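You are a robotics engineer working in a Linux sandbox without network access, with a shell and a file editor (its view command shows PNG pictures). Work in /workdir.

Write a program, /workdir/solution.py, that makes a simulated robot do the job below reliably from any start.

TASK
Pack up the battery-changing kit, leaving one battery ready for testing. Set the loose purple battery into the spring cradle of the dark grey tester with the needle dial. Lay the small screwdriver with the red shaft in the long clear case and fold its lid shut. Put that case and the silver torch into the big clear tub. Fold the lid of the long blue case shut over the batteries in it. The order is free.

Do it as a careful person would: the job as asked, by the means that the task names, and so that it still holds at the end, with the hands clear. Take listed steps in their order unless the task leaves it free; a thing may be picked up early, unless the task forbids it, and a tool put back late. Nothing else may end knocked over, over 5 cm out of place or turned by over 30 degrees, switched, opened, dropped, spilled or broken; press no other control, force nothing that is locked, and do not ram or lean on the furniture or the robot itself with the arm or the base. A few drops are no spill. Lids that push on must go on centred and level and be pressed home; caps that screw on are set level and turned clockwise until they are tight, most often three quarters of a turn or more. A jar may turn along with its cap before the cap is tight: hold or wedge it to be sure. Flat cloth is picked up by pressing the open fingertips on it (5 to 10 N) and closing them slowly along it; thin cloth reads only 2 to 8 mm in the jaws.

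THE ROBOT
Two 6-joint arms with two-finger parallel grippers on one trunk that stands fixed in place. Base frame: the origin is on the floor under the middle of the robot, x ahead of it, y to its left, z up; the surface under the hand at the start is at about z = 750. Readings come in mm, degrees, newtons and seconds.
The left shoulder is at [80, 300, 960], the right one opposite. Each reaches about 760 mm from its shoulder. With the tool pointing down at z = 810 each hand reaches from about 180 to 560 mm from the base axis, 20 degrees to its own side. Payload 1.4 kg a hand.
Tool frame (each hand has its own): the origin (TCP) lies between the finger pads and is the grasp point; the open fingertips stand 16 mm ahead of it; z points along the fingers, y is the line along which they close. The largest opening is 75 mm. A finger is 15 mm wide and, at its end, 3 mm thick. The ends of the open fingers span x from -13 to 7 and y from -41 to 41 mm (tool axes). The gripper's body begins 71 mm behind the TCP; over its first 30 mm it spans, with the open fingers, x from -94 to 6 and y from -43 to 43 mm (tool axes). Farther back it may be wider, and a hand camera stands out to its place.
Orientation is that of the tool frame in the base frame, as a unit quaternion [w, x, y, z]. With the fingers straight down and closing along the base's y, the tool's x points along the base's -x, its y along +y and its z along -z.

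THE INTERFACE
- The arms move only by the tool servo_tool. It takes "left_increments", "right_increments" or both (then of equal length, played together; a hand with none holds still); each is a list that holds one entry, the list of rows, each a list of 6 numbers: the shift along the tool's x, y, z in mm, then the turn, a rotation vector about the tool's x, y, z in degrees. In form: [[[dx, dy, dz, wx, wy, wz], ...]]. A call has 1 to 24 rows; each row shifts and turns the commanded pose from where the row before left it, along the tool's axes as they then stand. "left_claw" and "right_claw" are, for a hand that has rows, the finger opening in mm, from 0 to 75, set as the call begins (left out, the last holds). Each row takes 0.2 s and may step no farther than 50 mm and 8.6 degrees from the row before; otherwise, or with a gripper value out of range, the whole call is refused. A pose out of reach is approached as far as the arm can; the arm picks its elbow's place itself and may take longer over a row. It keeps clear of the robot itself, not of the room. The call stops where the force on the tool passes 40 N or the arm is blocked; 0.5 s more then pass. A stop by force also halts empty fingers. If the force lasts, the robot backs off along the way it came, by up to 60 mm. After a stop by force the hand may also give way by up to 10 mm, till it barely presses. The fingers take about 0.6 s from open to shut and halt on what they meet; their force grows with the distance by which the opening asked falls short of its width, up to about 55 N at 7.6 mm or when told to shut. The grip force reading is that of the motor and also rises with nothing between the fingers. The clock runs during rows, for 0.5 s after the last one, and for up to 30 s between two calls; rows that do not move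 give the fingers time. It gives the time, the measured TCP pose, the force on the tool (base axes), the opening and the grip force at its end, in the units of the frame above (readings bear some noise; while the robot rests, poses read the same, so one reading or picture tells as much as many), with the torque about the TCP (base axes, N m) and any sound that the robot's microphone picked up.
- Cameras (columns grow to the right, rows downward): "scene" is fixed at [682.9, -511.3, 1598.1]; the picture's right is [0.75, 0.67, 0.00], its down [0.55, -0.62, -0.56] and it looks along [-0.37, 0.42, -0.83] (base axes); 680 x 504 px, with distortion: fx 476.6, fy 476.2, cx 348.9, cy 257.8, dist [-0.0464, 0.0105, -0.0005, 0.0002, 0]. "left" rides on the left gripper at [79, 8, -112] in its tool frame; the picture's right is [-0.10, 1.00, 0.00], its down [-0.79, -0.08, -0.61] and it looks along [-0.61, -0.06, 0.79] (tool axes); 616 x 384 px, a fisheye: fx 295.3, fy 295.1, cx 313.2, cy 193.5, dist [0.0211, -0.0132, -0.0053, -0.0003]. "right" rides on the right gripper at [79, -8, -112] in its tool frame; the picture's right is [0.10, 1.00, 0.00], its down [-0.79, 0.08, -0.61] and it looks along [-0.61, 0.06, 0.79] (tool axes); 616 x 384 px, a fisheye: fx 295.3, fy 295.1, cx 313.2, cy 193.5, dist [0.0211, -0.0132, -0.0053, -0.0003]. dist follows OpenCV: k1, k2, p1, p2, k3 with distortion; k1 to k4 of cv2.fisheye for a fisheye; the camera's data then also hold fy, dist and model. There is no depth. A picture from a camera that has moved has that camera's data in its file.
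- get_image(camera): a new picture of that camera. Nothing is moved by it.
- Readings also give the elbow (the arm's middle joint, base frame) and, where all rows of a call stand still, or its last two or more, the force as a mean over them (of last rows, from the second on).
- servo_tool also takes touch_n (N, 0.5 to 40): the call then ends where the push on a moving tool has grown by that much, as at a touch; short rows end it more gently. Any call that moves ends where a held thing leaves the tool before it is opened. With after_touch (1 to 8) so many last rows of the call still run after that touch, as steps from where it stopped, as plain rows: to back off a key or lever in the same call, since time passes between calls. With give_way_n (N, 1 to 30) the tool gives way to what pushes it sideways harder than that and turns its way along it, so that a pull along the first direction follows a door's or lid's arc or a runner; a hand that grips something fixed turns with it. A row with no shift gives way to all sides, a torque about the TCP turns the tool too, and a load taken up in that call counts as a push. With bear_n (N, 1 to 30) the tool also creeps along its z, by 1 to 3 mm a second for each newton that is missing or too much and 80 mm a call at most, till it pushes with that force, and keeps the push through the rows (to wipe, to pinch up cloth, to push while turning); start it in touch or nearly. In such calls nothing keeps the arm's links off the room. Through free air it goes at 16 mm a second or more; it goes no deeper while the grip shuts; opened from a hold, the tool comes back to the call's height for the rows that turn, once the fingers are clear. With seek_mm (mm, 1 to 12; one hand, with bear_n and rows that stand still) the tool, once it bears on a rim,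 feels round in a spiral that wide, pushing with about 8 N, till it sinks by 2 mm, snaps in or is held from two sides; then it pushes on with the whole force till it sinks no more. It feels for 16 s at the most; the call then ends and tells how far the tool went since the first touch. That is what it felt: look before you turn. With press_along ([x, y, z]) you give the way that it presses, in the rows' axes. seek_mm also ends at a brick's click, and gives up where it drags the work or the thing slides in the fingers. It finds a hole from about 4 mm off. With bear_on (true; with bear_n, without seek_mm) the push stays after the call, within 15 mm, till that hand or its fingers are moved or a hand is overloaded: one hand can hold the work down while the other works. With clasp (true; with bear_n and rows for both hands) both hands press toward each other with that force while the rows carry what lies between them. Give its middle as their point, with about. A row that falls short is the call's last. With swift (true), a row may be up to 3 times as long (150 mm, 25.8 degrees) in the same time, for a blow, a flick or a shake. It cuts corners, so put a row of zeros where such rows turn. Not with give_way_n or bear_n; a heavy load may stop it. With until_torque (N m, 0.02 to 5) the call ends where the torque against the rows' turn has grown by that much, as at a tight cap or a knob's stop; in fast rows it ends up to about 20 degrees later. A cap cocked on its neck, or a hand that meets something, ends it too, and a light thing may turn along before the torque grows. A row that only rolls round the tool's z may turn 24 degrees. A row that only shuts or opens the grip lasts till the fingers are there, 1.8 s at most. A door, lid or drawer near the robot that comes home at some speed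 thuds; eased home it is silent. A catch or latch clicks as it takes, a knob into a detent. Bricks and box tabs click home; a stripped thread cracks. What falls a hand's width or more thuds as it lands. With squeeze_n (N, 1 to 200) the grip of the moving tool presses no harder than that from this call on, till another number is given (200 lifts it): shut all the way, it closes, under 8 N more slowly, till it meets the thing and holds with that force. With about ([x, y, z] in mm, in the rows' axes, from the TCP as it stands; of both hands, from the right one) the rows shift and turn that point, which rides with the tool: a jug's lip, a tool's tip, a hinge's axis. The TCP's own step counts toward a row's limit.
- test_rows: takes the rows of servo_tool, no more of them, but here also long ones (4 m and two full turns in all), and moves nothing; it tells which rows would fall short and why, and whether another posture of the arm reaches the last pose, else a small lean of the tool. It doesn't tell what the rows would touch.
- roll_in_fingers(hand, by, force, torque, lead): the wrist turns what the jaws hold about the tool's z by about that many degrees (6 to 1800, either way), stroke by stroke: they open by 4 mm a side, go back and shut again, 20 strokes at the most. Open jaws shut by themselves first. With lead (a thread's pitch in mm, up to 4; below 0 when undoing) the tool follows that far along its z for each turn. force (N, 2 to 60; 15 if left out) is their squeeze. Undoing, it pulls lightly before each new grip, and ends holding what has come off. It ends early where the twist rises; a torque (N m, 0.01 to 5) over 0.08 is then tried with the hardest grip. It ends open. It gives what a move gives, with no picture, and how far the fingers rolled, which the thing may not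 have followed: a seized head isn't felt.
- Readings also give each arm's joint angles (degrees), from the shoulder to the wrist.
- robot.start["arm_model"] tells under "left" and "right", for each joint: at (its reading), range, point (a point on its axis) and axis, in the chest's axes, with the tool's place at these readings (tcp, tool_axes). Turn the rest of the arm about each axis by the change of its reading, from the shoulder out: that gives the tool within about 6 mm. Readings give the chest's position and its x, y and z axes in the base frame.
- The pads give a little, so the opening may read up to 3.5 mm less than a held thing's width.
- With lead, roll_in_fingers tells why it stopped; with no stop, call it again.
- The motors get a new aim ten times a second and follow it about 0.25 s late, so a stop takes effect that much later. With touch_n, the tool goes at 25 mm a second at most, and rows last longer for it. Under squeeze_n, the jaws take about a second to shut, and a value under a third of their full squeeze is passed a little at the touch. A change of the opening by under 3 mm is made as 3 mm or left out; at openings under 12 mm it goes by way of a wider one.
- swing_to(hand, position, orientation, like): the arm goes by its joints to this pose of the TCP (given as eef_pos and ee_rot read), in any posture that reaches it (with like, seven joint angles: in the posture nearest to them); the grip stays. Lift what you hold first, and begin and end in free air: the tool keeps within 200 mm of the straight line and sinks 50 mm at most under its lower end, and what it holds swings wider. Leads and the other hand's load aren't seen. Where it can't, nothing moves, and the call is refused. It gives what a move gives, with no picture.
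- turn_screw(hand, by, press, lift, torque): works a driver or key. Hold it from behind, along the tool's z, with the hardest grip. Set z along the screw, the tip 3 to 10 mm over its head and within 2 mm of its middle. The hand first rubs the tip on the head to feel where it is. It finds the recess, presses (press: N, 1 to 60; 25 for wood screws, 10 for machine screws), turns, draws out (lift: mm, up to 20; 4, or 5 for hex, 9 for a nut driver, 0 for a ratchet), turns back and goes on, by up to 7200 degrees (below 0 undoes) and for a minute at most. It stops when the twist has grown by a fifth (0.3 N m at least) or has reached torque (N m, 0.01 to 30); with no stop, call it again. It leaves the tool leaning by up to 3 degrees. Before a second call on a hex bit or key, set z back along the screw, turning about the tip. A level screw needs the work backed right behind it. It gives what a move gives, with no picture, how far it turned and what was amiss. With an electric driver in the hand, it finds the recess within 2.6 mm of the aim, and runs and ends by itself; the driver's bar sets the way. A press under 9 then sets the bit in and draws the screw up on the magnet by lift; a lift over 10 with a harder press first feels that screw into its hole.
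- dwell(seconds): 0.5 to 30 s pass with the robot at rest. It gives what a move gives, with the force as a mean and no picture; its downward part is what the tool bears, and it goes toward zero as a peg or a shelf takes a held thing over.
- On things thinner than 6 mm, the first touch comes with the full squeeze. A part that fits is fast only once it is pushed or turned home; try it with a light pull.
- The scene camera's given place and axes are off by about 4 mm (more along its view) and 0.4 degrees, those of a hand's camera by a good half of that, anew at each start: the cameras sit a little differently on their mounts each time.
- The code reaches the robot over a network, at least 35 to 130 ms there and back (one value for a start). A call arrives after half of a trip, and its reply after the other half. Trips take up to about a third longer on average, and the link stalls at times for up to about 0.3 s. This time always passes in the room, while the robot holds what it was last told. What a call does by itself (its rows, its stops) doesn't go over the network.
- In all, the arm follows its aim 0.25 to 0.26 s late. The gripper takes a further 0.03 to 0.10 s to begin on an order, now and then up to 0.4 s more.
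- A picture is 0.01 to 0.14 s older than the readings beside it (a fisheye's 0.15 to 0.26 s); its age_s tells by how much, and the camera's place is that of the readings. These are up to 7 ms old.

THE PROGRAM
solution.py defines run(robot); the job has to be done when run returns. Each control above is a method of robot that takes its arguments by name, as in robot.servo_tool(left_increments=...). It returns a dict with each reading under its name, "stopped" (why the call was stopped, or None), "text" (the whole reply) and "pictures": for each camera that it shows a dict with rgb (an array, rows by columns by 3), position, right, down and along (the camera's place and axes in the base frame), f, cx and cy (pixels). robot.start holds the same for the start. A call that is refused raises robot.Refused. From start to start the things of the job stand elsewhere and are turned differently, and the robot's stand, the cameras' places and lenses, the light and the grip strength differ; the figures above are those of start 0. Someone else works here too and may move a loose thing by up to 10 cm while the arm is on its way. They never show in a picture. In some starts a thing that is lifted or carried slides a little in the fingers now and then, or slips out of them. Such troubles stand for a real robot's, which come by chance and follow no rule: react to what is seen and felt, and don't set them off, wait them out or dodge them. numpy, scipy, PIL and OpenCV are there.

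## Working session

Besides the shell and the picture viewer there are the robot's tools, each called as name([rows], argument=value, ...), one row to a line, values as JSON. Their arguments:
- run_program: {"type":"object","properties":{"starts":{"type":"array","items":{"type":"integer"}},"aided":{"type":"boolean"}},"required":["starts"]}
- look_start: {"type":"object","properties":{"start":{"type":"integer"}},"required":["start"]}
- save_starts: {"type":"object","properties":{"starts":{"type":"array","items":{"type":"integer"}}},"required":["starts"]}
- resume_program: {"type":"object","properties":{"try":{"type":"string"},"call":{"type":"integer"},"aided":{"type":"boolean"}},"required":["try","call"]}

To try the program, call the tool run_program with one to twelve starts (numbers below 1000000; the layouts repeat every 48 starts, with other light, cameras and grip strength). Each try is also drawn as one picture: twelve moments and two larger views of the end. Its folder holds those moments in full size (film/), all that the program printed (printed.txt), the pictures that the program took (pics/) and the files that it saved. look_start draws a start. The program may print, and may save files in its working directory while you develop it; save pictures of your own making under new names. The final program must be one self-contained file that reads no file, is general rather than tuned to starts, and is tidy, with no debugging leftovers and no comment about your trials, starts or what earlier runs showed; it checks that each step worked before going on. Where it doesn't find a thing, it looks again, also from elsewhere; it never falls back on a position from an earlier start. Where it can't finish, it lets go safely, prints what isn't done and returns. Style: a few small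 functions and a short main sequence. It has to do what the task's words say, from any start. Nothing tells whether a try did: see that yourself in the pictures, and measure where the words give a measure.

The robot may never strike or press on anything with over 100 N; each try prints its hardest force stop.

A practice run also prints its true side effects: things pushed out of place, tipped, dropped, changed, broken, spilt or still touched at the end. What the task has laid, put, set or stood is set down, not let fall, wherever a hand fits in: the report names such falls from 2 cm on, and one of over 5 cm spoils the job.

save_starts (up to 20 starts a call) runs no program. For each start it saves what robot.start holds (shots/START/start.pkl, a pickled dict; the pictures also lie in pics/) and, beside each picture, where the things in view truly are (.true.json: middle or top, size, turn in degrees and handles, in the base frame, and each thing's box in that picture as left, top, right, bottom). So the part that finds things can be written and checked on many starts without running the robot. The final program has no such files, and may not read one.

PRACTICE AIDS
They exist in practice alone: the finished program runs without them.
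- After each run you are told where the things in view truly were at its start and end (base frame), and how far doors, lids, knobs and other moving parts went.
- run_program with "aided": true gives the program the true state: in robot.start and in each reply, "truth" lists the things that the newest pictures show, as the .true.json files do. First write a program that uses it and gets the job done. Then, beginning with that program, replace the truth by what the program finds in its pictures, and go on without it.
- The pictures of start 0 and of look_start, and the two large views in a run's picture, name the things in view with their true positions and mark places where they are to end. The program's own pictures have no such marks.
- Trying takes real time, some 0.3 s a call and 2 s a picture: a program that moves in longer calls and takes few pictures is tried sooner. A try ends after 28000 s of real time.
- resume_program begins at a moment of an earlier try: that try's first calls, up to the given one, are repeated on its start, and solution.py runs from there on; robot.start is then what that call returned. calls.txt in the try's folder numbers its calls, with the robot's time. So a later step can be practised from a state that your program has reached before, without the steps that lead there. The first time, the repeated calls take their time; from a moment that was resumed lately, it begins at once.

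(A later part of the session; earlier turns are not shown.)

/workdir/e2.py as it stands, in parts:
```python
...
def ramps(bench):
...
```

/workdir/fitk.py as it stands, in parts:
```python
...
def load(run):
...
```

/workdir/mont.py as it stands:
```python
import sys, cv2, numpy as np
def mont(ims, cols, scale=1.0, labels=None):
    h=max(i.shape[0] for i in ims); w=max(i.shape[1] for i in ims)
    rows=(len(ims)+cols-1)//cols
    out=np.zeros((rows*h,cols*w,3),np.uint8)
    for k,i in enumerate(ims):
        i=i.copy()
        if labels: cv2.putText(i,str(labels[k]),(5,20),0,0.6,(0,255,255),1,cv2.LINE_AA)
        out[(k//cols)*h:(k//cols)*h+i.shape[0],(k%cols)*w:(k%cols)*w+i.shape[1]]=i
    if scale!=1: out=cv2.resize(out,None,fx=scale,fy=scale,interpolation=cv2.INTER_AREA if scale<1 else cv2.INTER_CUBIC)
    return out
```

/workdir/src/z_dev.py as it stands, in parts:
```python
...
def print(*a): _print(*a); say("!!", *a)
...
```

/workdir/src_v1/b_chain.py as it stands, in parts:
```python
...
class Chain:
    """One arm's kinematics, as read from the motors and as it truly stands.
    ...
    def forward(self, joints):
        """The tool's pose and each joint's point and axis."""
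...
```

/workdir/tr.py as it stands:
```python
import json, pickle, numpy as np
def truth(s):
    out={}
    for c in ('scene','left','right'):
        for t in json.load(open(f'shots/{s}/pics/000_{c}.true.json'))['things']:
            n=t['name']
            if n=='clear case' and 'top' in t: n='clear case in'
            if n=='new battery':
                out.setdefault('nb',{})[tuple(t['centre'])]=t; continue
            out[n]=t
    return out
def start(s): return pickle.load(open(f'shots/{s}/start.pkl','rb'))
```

```bash
cd /workdir; cat > t34.py <<'E'
from dev import *
R=pickle.load(open('runs/013_start1/ramps.pkl','rb')); k=Chain(start(1),'right')
def jac(q):
    T,P,A=k.forward(q); return np.vstack([np.cross(A,T[:3,3]-P).T/1000,A.T])
L=[];TA=[]
for r in R:
    rep=r['rep']; w=np.r_[rep['right_contact_force'],rep['right_moment']]; tau=jac(r['mot']).T@w
    if r['tag']: print(r['tag'],np.array(rep['right_eef_pos']),w[:3],'lag',r['aim']-r['mot'],'tau',tau,rep['stopped'])
    if r['tag']=='press': L.append(r['aim']-r['mot']); TA.append(tau)
L,TA=np.array(L),np.array(TA)
for j in range(6): p=np.polyfit(np.radians(L[:,j]),TA[:,j],1); print(j+1,p,np.corrcoef(L[:,j],TA[:,j])[0,1])
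print(R[-7]['rep']['text'], R[-7]['rep'].keys())
E
python3 t34.py
```

```text
free [ 387.3 -485.3  798.8] [ 0.  -0.3  1.2] lag [ 0.12  0.39  0.63 -0.59  0.02  0.37] tau [-0.05 -0.46 -0.36 -0.1  -0.01 -0.04] None
press [ 388.4 -486.7  771.6] [-5.9  1.9 24.3] lag [ 0.18  5.08  1.71 -6.28 -0.09  0.34] tau [-0.39 -7.11 -2.53  0.75  0.14 -0.13] None
press [ 389.6 -487.6  772.1] [-11.    7.   21.7] lag [  0.01   4.8    0.14 -10.72   1.14   0.08] tau [ 0.25 -4.95  0.89  2.51 -0.1   0.01] None
press [ 387.6 -488.2  770.1] [-5.3  3.  29.4] lag [-0.15  6.37  2.54 -5.15  0.48  0.15] tau [ 0.05 -8.72 -3.41  0.77  0.07 -0.1 ] None
press [ 388.6 -486.   771.8] [-6.1  3.8 25.1] lag [-0.26  4.79  1.45 -7.17  0.04  0.03] tau [ 0.18 -7.16 -2.28  0.86  0.01 -0.08] None
press [ 389.2 -487.9  771.4] [-11.4   7.5  25.9] lag [ -0.74   5.27   0.13 -10.1   -0.03   0.03] tau [ 0.36 -6.22  0.32  2.58 -0.09 -0.02] None
press [ 386.8 -487.3  770.6] [-3.   1.2 28.9] lag [ 0.04  6.01  2.81 -2.47 -0.04  0.18] tau [-0.15 -9.11 -4.63 -0.12  0.1  -0.05] None
press [ 389.3 -485.7  770.9] [-9.5  4.7 24.1] lag [-0.04  4.86  1.16 -7.39 -1.03  0.05] tau [-0.22 -6.23 -0.59  1.89  0.09 -0.03] None
press [ 385.5 -487.1  766. ] [-4.5  2.6 33.7] lag [-0.13  7.04  3.   -6.58 -0.79  0.2 ] tau [ -0.01 -10.29  -4.61   0.32   0.17  -0.06] None
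press [ 388.8 -485.3  771.2] [-8.2  3.8 23.9] lag [ 0.04  5.23  1.34 -5.08 -2.66  0.19] tau [-0.29 -6.42 -1.21  1.47  0.21 -0.05] None
press [ 385.4 -489.3  766.7] [-5.9  5.4 31.7] lag [-0.65  6.74  2.64 -7.65  1.95  0.1 ] tau [ 0.78 -9.18 -3.17  0.98 -0.26 -0.09] None
press [ 388.3 -486.2  771.7] [-7.3  4.  23.8] lag [-0.09  4.67  1.41 -5.4  -1.91  0.03] tau [-0.13 -6.45 -1.43  1.35  0.07  0.06] None
press [ 389.6 -486.   771.9] [-9.2  5.1 21.6] lag [ 0.02  4.3   0.84 -8.15 -1.22  0.01] tau [-0.03 -5.38 -0.1   1.96  0.   -0.01] None
press [ 387.2 -488.7  767.5] [-9.2  5.2 34.2] lag [ -0.18   6.46   2.35 -10.76   0.89   0.07] tau [ 0.02 -9.58 -2.52  1.71 -0.05 -0.04] None
press [ 387.7 -487.2  767.9] [-6.3  2.5 33. ] lag [ 0.05  6.72  2.74 -8.6   0.55 -0.01] tau [-0.31 -9.75 -3.75  0.95  0.1  -0.08] None
press [ 388.8 -485.   770.6] [-5.   1.2 29. ] lag [ 0.45  5.89  2.55 -6.52 -1.2   0.02] tau [-0.56 -8.72 -3.78  0.48  0.23 -0.03] None
press [ 386.9 -486.1  769.1] [-7.1  3.  30.2] lag [ 0.31  6.56  2.76 -4.62 -2.49  0.32] tau [-0.4  -8.72 -2.96  1.03  0.22 -0.01] None
press [ 388.6 -488.1  769.7] [-8.6  6.7 29.9] lag [ 0.03  6.39  1.68 -7.74  0.66  0.17] tau [ 0.61 -8.19 -1.66  1.89 -0.16 -0.  ] None
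press [ 384.4 -488.6  766.2] [-5.8  4.  33.4] lag [-0.16  7.24  3.18 -4.44 -0.34  0.41] tau [ 0.25 -9.96 -3.89  0.69 -0.05 -0.05] None
press [ 388.7 -485.4  768.9] [-11.6   4.7  31.5] lag [ 0.58  6.82  1.47 -7.92 -0.86  0.25] tau [-0.65 -8.37 -1.3   2.13  0.23 -0.02] None
press [ 387.6 -489.7  770.5] [-5.1  5.1 32.3] lag [-0.68  6.75  2.22 -9.52  1.17  0.31] tau [ 0.76 -9.5  -3.65  0.86 -0.28  0.  ] None
press [ 387.8 -487.2  770.6] [-6.6  3.9 33. ] lag [-0.07  6.61  2.18 -7.31  0.36  0.11] tau [ 0.08 -9.61 -3.59  0.81  0.05 -0.07] None
press [ 387.4 -486.8  770.8] [-5.8  2.5 29.8] lag [ 0.15  6.27  2.58 -4.84 -1.42  0.4 ] tau [-0.24 -8.85 -3.56  0.55  0.16 -0.07] None
press [ 390.2 -485.3  771.6] [-8.2  4.4 23.4] lag [ 0.39  4.6   0.47 -9.07 -0.37  0.17] tau [-0.15 -6.05 -0.82  1.74  0.13  0.03] None
press [ 389.1 -487.1  770.7] [-7.6  3.5 27. ] lag [ 0.27  5.81  1.21 -8.09  0.9   0.12] tau [-0.22 -7.47 -1.98  1.38  0.1  -0.08] None
press [ 388.8 -486.2  771. ] [-4.6  2.6 25.8] lag [ 0.22  5.41  1.87 -6.32  0.46  0.19] tau [ 0.1  -7.71 -3.11  0.55  0.01 -0.11] None
base+ [ 324.8 -429.9  782.6] [-0.2  0.2  0.7] lag [0.42 0.54 0.16 0.48 0.39 0.68] tau [ 0.08 -0.16 -0.02  0.06 -0.04 -0.05] None
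base- [ 447.2 -502.6  907.4] [ 0.8  0.6 -1.4] lag [-0.15 -1.01 -0.07 -0.85 -0.3  -0.37] tau [ 0.34  0.6   0.39  0.1  -0.13  0.1 ] None
touch [ 389.  -486.3  775.2] [1.  0.1 1. ] lag [  0.31  12.2    1.85 -13.38   0.47   0.48] tau [ 0.23 -0.42 -0.48 -0.16 -0.08  0.01] stopped in row 1 (right hand): the force on the tool changed by as much as was asked; the commanded pose now lies on the row's line, as far along as the tool got
after [ 388.2 -485.4  775.3] [-0.9  0.5  0.7] lag [-0.12  0.15 -0.2  -0.04 -0.22 -0.3 ] tau [-0.01 -0.11  0.22  0.16 -0.01  0.01] None
aftertouch+ [ 323.4 -426.5  783.1] [ 0.2 -1.   1.2] lag [-0.03  0.33  0.51 -0.65  0.2  -0.3 ] tau [-0.17 -0.44 -0.44 -0.12  0.12 -0.11] None
aftertouch- [ 448.6 -501.9  909.6] [ 2.4 -0.7 -0.7] lag [-0.56 -0.98  0.43 -1.32 -0.92 -0.33] tau [ 0.14  0.21 -0.46 -0.41 -0.04  0.08] None
1 [-52.22  -0.03] -0.8032774428207905
2 [-92.22   1.46] -0.9232919692373469
3 [-92.83   0.64] -0.9360427916962287
4 [-13.26  -0.44] -0.6870682566744688
5 [-5.05  0.02] -0.7164557020974314
6 [-3.26 -0.03] -0.15474913238730162
t: 38.2
left_eef_pos: [268.4, 583.6, 890.1]
left_ee_rot: [0.007, -0.001, 1.0, 0.003]
left_contact_force: [-0.6, 0.5, 0.3]
left_moment: [-0.02, 0.03, -0.01]
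left_finger_gap: 74.9
left_gripper_force: 0.1
left_joint angles: [-48.5, 25.5, 0.0, 93.8, 60.0, 89.6, -48.4]
left_elbow: [149.0, 400.0, 1198.0]
right_eef_pos: [389.0, -486.3, 775.2]
right_ee_rot: [0.183, 0.252, 0.949, -0.044]
right_contact_force: [1.0, 0.1, 1.0]
right_moment: [0.02, 0.09, 0.01]
right_finger_gap: 0.0
right_gripper_force: 41.5
right_joint angles: [-29.7, 29.2, 0.0, 118.7, 10.3, 89.5, 0.1]
right_elbow: [189.1, -374.0, 1191.1]
right joints allow a turn about the tool's z of: [120.0, -120.0]
chest position: [-0.0, 0.1, 960.0]
chest axes: [[1.0, 0.0, 0.0], [0.0, 1.0, 0.0], [0.0, 0.0, 1.0]]
stopped in row 1 (right hand): the force on the tool changed by as much as was asked; the commanded pose now lies on the row's line, as far along as the tool got dict_keys(['stopped', 'text', 't', 'left_eef_pos', 'left_ee_rot', 'left_contact_force', 'left_moment', 'left_finger_gap', 'left_gripper_force', 'left_joint angles', 'left_elbow', 'right_eef_pos', 'right_ee_rot', 'right_contact_force', 'right_moment', 'right_finger_gap', 'right_gripper_force', 'right_joint angles', 'right_elbow', "right joints allow a turn about the tool's z of", 'chest position', 'chest axes', 'stopped in row 1 (right hand)', 'truth'])
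```

```bash
cd /workdir && ls && wc -l src/*.py
```

```text
ba.py
boxcal.py
build.py
dev.py
e1.py
e2.py
e3.py
ex1.py
ex2.py
ex3.py
ex4.py
ex_base.py
fake.py
fit2.py
fitk.py
geo.py
kin.py
lg.sh
mont.py
o1.txt
o2.txt
orth.py
p005_0.pkl
p005_12.pkl
p005_7.pkl
p006.pkl
par.sh
pics
reba.py
runs
shapefit.py
shots
solution.py
src
src_v1
start0
t1.py
t10.py
t11.py
t12.py
t13.py
t14.py
t15.py
t16.py
t17.py
t18.py
t19.py
t2.py
t20.py
t21.py
t22.py
t3.py
t30.py
t31.py
t32.py
t33.py
t34.py
t4.py
t5.py
t6.py
t7.py
t8.py
t9.py
tr.py
v
   95 src/a_geometry.py
  100 src/b_chain.py
  205 src/c_views.py
  133 src/d_room.py
   87 src/e_things.py
  117 src/f_finding.py
  127 src/g_arm.py
  153 src/h_bench.py
  175 src/i_carry.py
  176 src/j_steps.py
   22 src/k_main.py
  103 src/z_dev.py
 1493 total
```

```bash
cd /workdir && cat src/a_geometry.py src/b_chain.py src/c_views.py
```

```text
"""Packs up the battery-changing kit and leaves one battery in the tester.

Lengths are in mm, angles in degrees, poses are 4 x 4 matrices in the base frame.
"""
import functools
import itertools
from typing import NamedTuple

import cv2
import numpy as np
from scipy import sparse
from scipy.optimize import least_squares, minimize
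from scipy.spatial import cKDTree
from scipy.spatial.transform import Rotation

TABLE = 750.0
X, Y, Z = np.eye(3)
inv, norm = np.linalg.inv, np.linalg.norm


class Trouble(Exception):
    """A step did not work out; the message says how."""


# ---------------------------------------------------------------- geometry

def turn(vector):
    """The pose that turns by a rotation vector."""
    result = np.eye(4)
    result[:3, :3] = cv2.Rodrigues(np.radians(np.asarray(vector, float)))[0]
    return result


def shift(vector):
    result = np.eye(4)
    result[:3, 3] = vector
    return result


def step_pose(step):
    return shift(step[:3]) @ turn(step[3:])


def angles(pose):
    """The rotation vector of a pose."""
    return np.degrees(Rotation.from_matrix(pose[:3, :3]).as_rotvec())


def difference(pose, other):
    """The shift and the turn, along the base's axes, that lead from other to pose."""
    return np.r_[pose[:3, 3] - other[:3, 3], angles(pose[:3, :3] @ other[:3, :3].T)]


def nudged(pose, change):
    """The pose after a shift and a turn along the base's axes; undoes difference."""
    result = turn(change[3:]) @ pose
    result[:3, 3] = pose[:3, 3] + change[:3]
    return result


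def frame(axes, origin):
    u, _, v = np.linalg.svd(np.array(axes, float).T)
    result = shift(origin)
    result[:3, :3] = u @ v
    return result


def apply(pose, points):
    return np.asarray(points) @ pose[:3, :3].T + pose[:3, 3]


def flat_pose(x, y, yaw):
    """The pose of a thing that lies on the table."""
    return shift([x, y, TABLE]) @ turn(yaw * Z)


def heading(vector):
    return np.degrees(np.arctan2(vector[1], vector[0]))


def unit(vectors):
    return vectors / norm(vectors, axis=-1, keepdims=True)


def lattice(xs, ys, zs):
    return np.stack(np.meshgrid(xs, ys, zs, indexing="ij"), -1).reshape(-1, 3).astype(float)


def between(start, end, pace, turn_pace=6.0):
    """Poses on the straight line from start to end, the last one being end."""
    change = difference(end, start)
    count = int(np.ceil(max(norm(change[:3]) / pace, norm(change[3:]) / turn_pace, 1)))
    return [nudged(start, change * (i + 1) / count) for i in range(count)]


# ---------------------------------------------------------------- the arm's model

WRIST = np.array([-44, 0, -166])


class Chain:
    """One arm's kinematics, as read from the motors and as it truly stands.

    errors holds the joints' zero errors (6), the camera's shift and turn on its mount (6)
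    and the shift and lean of the arm's foot (6).
    """
    ERROR_SPREAD = np.array([1, 1, 1, 3, 2, 2, 0.5, 0.5, 0.8, 0.3, 0.3, 0.3, 10, 10, 6, 0.5, 1, 0.1])
    SAG = np.array([0, 0.04, 0.13, 0.55, 0.8, 0])       # degrees for each N m
    MASSES = np.array([0, 1.3, 1.0, 0.35, 0.35, 0.7])   # kg, of the link after each joint
    PLAY = np.array([0.1, 0.04, 0, 0, 0.05, 0.04])      # degrees that a link trails its motor

    def __init__(self, start, side):
        model = start["arm_model"][side]
        chest = frame(start["chest axes"], start["chest position"])
        self.used = [i for i, axis in enumerate(model["axis"]) if np.any(axis)]
        self.home = np.array(model["at"])[self.used]
        self.limits = np.array(model["range"])[self.used]
        self.points = apply(chest, np.array(model["point"])[self.used])
        self.axes = np.array(model["axis"])[self.used] @ chest[:3, :3].T
        self.axes /= norm(self.axes, axis=1, keepdims=True)
        self.tool = chest @ frame(model["tool_axes"], model["tcp"])
        self.mount = inv(self.tool) @ camera_pose(start["pictures"][side])
        self.errors, self.likely_errors = np.zeros(18), np.zeros(18)

    def forward(self, joints):
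        """The tool's pose and each joint's point and axis."""
        pose, points, axes = np.eye(4), [], []
        for point, axis, angle in zip(self.points, self.axes, joints - self.home):
            points.append(pose[:3, :3] @ point + pose[:3, 3])
            axes.append(pose[:3, :3] @ axis)
            link = turn(axis * angle)
            link[:3, 3] = point - link[:3, :3] @ point
            pose = pose @ link
        return pose @ self.tool, np.array(points), np.array(axes)

    def inverse(self, pose, seed):
        """The joint angles nearest to seed that give the pose, and how far they miss it."""
        joints, weight = np.array(seed, float), np.array([1, 1, 1, 200, 200, 200])
        for _ in range(30):
            now, points, axes = self.forward(joints)
            turn_left = cv2.Rodrigues(pose[:3, :3] @ now[:3, :3].T)[0].ravel()
            miss = np.r_[pose[:3, 3] - now[:3, 3], turn_left] * weight
            if norm(miss) < 0.02:
                break
            slope = np.vstack([np.cross(axes, now[:3, 3] - points).T, axes.T]) * weight[:, None]
            step = np.degrees(np.linalg.solve(slope.T @ slope + 9 * np.eye(6), slope.T @ miss))
            joints = np.clip(joints + step / max(1, abs(step).max() / 25), *self.limits.T)
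        return joints, norm(miss)

    def sag(self, joints):
        """How far each joint gives under the arm's own weight."""
        tool, points, axes = self.forward(joints)
        centres = np.array([points[0], points[1:3].mean(0), points[2:4].mean(0), points[3],
                            points[4], apply(tool, [-43, 0, -90])])
        moments = [self.MASSES[i:] @ (centres[i:] - points[i]) for i in range(6)]
        return self.SAG * np.sum(np.cross(moments, -0.00981 * Z) * axes, 1)

    def lean(self, errors):
        return shift(self.points[0]) @ step_pose(errors[12:]) @ shift(-self.points[0])

    def true_pose(self, links, errors):
        """The tool's true pose; links are the motors' angles with sag and play added."""
        return self.lean(errors) @ self.forward(links + errors[:6])[0]

    def true_mount(self, errors):
        return step_pose(errors[6:12]) @ self.mount

    def true_camera(self, links, errors):
        return self.true_pose(links, errors) @ self.true_mount(errors)

    def motors_for(self, pose, seed=None):
        """The motors' angles that truly give the pose, and how far they miss it."""
        if seed is None:
            bearing = heading(apply(pose, WRIST) - self.points[0])
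            roll = (heading(-pose[:3, 0]) - bearing + 180) % 360 - 180
            seed = [bearing * self.axes[0, 2], 40, 90, 30, 90, roll * self.axes[5, 2]]
        links, miss = self.inverse(inv(self.lean(self.errors)) @ pose, seed)
        return links - self.errors[:6] - self.sag(links), miss

    def may_reach(self, poses):
        """A quick test, for an array of poses, of the elbow's stretch and the wrist's roll."""
        wrists = poses[:, :3, :3] @ WRIST + poses[:, :3, 3] - self.points[0]
        outward = unit(wrists * [1, 1, 0])
        across = np.cross(Z, outward)
        last_links = unit(poses[:, :3, 2] - across * np.sum(across * poses[:, :3, 2], 1, keepdims=True))
        stretch = norm(wrists - 74 * last_links - 20 * outward - 41 * Z, axis=1)
        return (stretch < 510) & (np.sum(across * poses[:, :3, 1], 1) > -0.5)

    def reaches(self, pose):
        """The motors' angles for a pose that leaves the elbow bent and no joint at its end, else None."""
        if not self.may_reach(pose[None])[0]:
            return None
        motors, miss = self.motors_for(pose)
        spare = np.minimum(motors - self.limits[:, 0], self.limits[:, 1] - motors)
        return motors if miss < 0.2 and spare.min() > 4 and motors[2] > 42 else None
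# ---------------------------------------------------------------- pictures

def camera_pose(picture):
    return frame([picture["right"], picture["down"], picture["along"]], picture["position"])


def sample(image, pixels, border=0):
    """The image's values at an array of pixels of any shape."""
    flat = pixels.reshape(-1, 2).astype(np.float32)
    padded = np.pad(flat, ((0, -len(flat) % 1024), (0, 0))).reshape(-1, 1024, 2)
    values = cv2.remap(image, padded, None, cv2.INTER_LINEAR, borderValue=(border,) * 4)
    return values.reshape(-1, *image.shape[2:])[:len(flat)].reshape(pixels.shape[:-1] + image.shape[2:])


def blur(image, sigma):
    return cv2.GaussianBlur(image, (0, 0), sigma)


class View:
    """A picture with the best estimate of where it was taken from."""

    def __init__(self, picture, chain=None, links=None, gap=75):
        self.lens, self.chain, self.links = picture, chain, links
        self.pose = self.given = camera_pose(picture)
        self.own_error = np.zeros(6)
        self.grain = None
        self.measure_colours(np.asarray(picture["rgb"], np.float32))
        self.clear = self.past_hand(gap) if chain else np.ones_like(self.red)

    def measure_colours(self, rgb):
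        """Takes colours relative to the table's wood, which cancels the colour cast.

        red, blue and light are log ratios; shadows do not show in the first two.
        """
        logs = np.log(blur(rgb, 1.0) + 3)
        tints = np.dstack([logs[..., 0] - logs[..., 1], logs[..., 2] - logs[..., 1], logs[..., 1]])
        wood = np.median(tints[cv2.inRange(tints, (-0.1, -1, 3), (0.4, -0.22, 6)) > 0], 0)
        self.tints = tints - wood
        self.red, self.blue, self.light = np.moveaxis(self.tints, 2, 0)
        relative = (rgb + 3) / np.exp(wood[2] + np.float32([wood[0], 0, wood[1]]))
        self.rgb, self.channels = rgb, np.dstack([relative, self.blue - self.red])

    def past_hand(self, gap):
        """Marks the pixels that are hidden neither by the hand nor by the lens's rim."""
        rows, cols = np.indices(self.red.shape)
        clear = (np.hypot(cols - self.lens["cx"], rows - self.lens["cy"]) < 300).astype(np.float32)
        sections = [lattice([back, front], [gap / 2, gap / 2 + thick], [z]) for z, back, front, thick in FINGER]
        pieces = [np.vstack(pair) * [1, side, 1] for pair in zip(sections, sections[1:]) for side in (-1, 1)]
        for piece in pieces + [lattice([-92, 8], np.linspace(-55, 55, 9), [-58, -85])]:
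            pixels = self.project(piece, self.chain.true_mount(self.chain.errors))
            cv2.fillConvexPoly(clear, cv2.convexHull(np.int32(pixels + 0.5)), 0)
        return cv2.erode(clear, np.ones((5, 5)))

    def hide(self, shape):
        """Leaves out of account what lies behind some balls: rows of x, y, z and radius."""
        radii = 3 + self.lens["f"] * shape[:, 3] / norm(shape[:, :3] - self.pose[:3, 3], axis=1)
        for (col, row), radius in zip(self.project(shape[:, :3]), radii):
            cv2.circle(self.clear, (int(col), int(row)), int(radius), 0, -1)

    def project(self, points, pose=None):
        x, y, z = np.moveaxis(apply(inv(self.pose if pose is None else pose), points), -1, 0)
        k, radius = self.lens["dist"], np.hypot(x, y) + 1e-9
        if self.lens.get("model") == "fisheye":
            angle = np.arctan2(radius, z).clip(0, 1.5)
            scale = angle * np.polyval([k[3], k[2], k[1], k[0], 1], angle ** 2) / radius
            u, v = x * scale, y * scale
        else:
            x, y = x / np.maximum(z, radius / 2), y / np.maximum(z, radius / 2)
            square = x * x + y * y
            scale = np.polyval([k[4], k[1], k[0], 1], square)
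            u = x * scale + 2 * k[2] * x * y + k[3] * (square + 2 * x * x)
            v = y * scale + 2 * k[3] * x * y + k[2] * (square + 2 * y * y)
        return np.stack([self.lens["f"] * u + self.lens["cx"], self.lens["fy"] * v + self.lens["cy"]], -1)


def find_fingertips(chain, views):
    """Takes the camera's shift on its mount from where the dark, open fingertips show."""
    brightest, found = np.max([view.channels[..., 0] for view in views], 0), []
    for expected in views[0].project(FINGER_MARKS, chain.mount):
        pixels = lattice(np.arange(-22, 22, 0.25), np.arange(-24, 26, 0.25), [0])[:, :2].reshape(176, -1, 2) + expected
        count, labels, stats, _ = cv2.connectedComponentsWithStats(np.uint8(sample(brightest, pixels) < 0.72))
        finger = pixels[labels == 1 + stats[1:, 4].argmax()] if count > 1 else pixels[0]
        found.append(finger[finger[:, 1] < finger[:, 1].min() + 5].mean(0))
    fit = least_squares(lambda moved: (views[0].project(FINGER_MARKS - moved, chain.mount) - found).ravel(), np.zeros(3))
    if norm(fit.fun) < 3 and norm(fit.x) < 12:
        chain.errors[6:9] = chain.likely_errors[6:9] = fit.x


# ---------------------------------------------------------------- calibration on the table's grain

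CELL = 1.5
TABLE_CELLS = lattice(np.arange(160, 900, CELL), np.arange(-800, 800, CELL), [TABLE]).reshape(-1, 1067, 3)


def map_grain(view):
    """Lays the wood's fine pattern out on the table's plane, leaving out things and shadows' edges."""
    grey = np.log(view.rgb.mean(2) + 8)
    smooth = blur(grey, 2.0)
    edge = np.hypot(cv2.Sobel(smooth, -1, 1, 0), cv2.Sobel(smooth, -1, 0, 1)) / 8 > 0.025
    wood = (abs(blur(view.red, 1.5)) < 0.16) & (abs(blur(view.blue, 1.5) + 0.18) < 0.3) & (view.light > -1.3)
    wood = cv2.erode((wood & ~edge) * view.clear, np.ones((5, 5)))
    pixels, offsets = view.project(TABLE_CELLS), TABLE_CELLS - view.pose[:3, 3]
    steep = norm(offsets[..., :2], axis=-1) < 2 * (view.pose[2, 3] - TABLE)
    mask = ((sample(wood, pixels) > 0.9) & steep).astype(np.float32)
    values = sample(grey, pixels) * mask
    fine, coarse = (blur(values, s / CELL) / (blur(mask, s / CELL) + 1e-4) for s in (1.3, 6))
    view.grain = np.tanh((fine - coarse) / 0.025) * mask, cv2.blur(mask, (41, 41)), view.pose


def peak_offset(before, peak, after):
    return (after - before) / (2 * (2 * peak - before - after) + 1e-9)


def match_grain(one, other, reach, half=20):
    """Pairs of rays, each in its camera's axes, that meet the same patch of the table."""
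    (first, first_cover, first_pose), (second, second_cover, second_pose) = one.grain, other.grain
    cells = int(reach / CELL)
    rim, pairs = half + cells, []
    shared = (first_cover > 0.65) & (second_cover > 0.5)
    for i, j in np.argwhere(shared[rim:-rim:half, rim:-rim:half]) * half + rim:
        scores = cv2.matchTemplate(second[i - rim:i + rim + 1, j - rim:j + rim + 1],
                                   first[i - half:i + half + 1, j - half:j + half + 1], cv2.TM_CCORR_NORMED)
        _, best, _, (col, row) = cv2.minMaxLoc(scores)
        if best > 0.35 and 0 < row < 2 * cells and 0 < col < 2 * cells:
            moved = [row - cells + peak_offset(*scores[row - 1:row + 2, col]),
                     col - cells + peak_offset(*scores[row, col - 1:col + 2]), 0]
            pairs.append([apply(inv(first_pose), TABLE_CELLS[i, j]),
                          apply(inv(second_pose), TABLE_CELLS[i, j] + CELL * np.array(moved))])
    return np.reshape(pairs, (-1, 2, 3))


def meet_table(poses, rays):
    """Where rays meet the table, and how that moves with a shift and a turn of their camera."""
    along = np.einsum("nij,nj->ni", poses[:, :3, :3], rays)
    along *= ((TABLE - poses[:, 2, 3]) / along[:, 2])[:, None]
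    by_shift = np.concatenate([np.tile(np.eye(2), (len(rays), 1, 1)), -along[:, :2, None] / along[:, 2:, None]], 2)
    by_turn = np.radians(np.cross(along[:, None], by_shift))
    return (poses[:, :3, 3] + along)[:, :2], np.concatenate([by_shift, by_turn], 2)


class Calibration:
    """Finds the arms' errors and the cameras' true poses that make all pictures agree on the table."""
    OWN_SPREAD = {"scene": np.array([5, 5, 5, 0.4, 0.4, 0.4]), "hand": np.array([0.5, 0.5, 0.5, 0.1, 0.1, 0.1])}
    RECENT = 8

    def __init__(self, chains, survey):
        self.chains, self.survey, self.views = chains, survey, list(survey)
        for reach in (54, 24, 9):
            for view in survey:
                self.place(view)
                map_grain(view)
            self.matches = {pair: match_grain(*pair, reach) for pair in itertools.combinations(survey, 2)}
            self.solve(np.geomspace(reach / 2, max(1, reach / 15), 8))

    def place(self, view):
        base = view.chain.true_camera(view.links, view.chain.errors) if view.chain else view.given
        view.pose = nudged(base, view.own_error)

    def add(self, view):
        self.place(view)
        map_grain(view)
        self.views = self.survey + self.views[len(self.survey):][-self.RECENT:]
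        self.matches = {pair: rays for pair, rays in self.matches.items() if set(pair) <= set(self.views)}
        for old in sorted(self.views, key=lambda old: np.sum((view.grain[1] > 0.65) & (old.grain[1] > 0.5)))[-6:]:
            self.matches[view, old] = match_grain(view, old, 9)
        self.views.append(view)
        self.solve([3, 1.5, 1])

    def pose_slopes(self):
        """How each view's pose changes with the unknowns: the arms' errors, then each view's own."""
        count = len(self.views)
        slopes = np.hstack([np.zeros((6 * count, 36)), np.eye(6 * count)])
        for i, view in enumerate(self.views):
            if view.chain:
                chain, column = view.chain, 18 * self.chains.index(view.chain)
                poses = [chain.true_camera(view.links, chain.errors + e) for e in 0.01 * np.eye(19, 18)]
                slopes[6 * i:6 * i + 6, column:column + 18] = np.transpose(
                    [difference(pose, poses[-1]) / 0.01 for pose in poses[:-1]])
        return slopes

    def solve(self, tolerances):
        rays = np.concatenate(list(self.matches.values()))
        owners = np.concatenate([np.tile([self.views.index(view) for view in pair], (len(matches), 1))
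                                 for pair, matches in self.matches.items()])
        columns = np.broadcast_to(6 * owners[:, None, :, None] + np.arange(6), (len(rays), 2, 2, 6)).ravel()
        spreads = np.concatenate([chain.ERROR_SPREAD for chain in self.chains] +
                                 [self.OWN_SPREAD["hand" if view.chain else "scene"] for view in self.views])
        likely = np.concatenate([chain.likely_errors for chain in self.chains] + [np.zeros(6 * len(self.views))])
        slopes = self.pose_slopes()
        for tolerance in tolerances:
            poses = np.array([view.pose for view in self.views])
            (a, by_a), (b, by_b) = (meet_table(poses[owners[:, k]], rays[:, k]) for k in (0, 1))
            weight = 1 / (1 + np.sum((a - b) ** 2, 1) / tolerance ** 2) / max(tolerance / 2, 1)
            entries = np.stack([by_a, -by_b], 2) * weight[:, None, None, None]
            jacobian = sparse.csr_matrix((entries.ravel(), (np.arange(2 * len(rays)).repeat(12), columns)),
                                         (2 * len(rays), len(slopes)))
            state = np.concatenate([c.errors for c in self.chains] + [v.own_error for v in self.views])
            normal = slopes.T @ (jacobian.T @ jacobian).toarray() @ slopes + np.diag(spreads ** -2.0)
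            pull = slopes.T @ (jacobian.T @ ((a - b) * weight[:, None]).ravel()) + (state - likely) / spreads ** 2
            state -= np.linalg.solve(normal, pull)
            for chain, errors in zip(self.chains, state[:36].reshape(2, 18)):
                chain.errors = errors
            for view, error in zip(self.views, state[36:].reshape(-1, 6)):
                view.own_error = error
                self.place(view)
```

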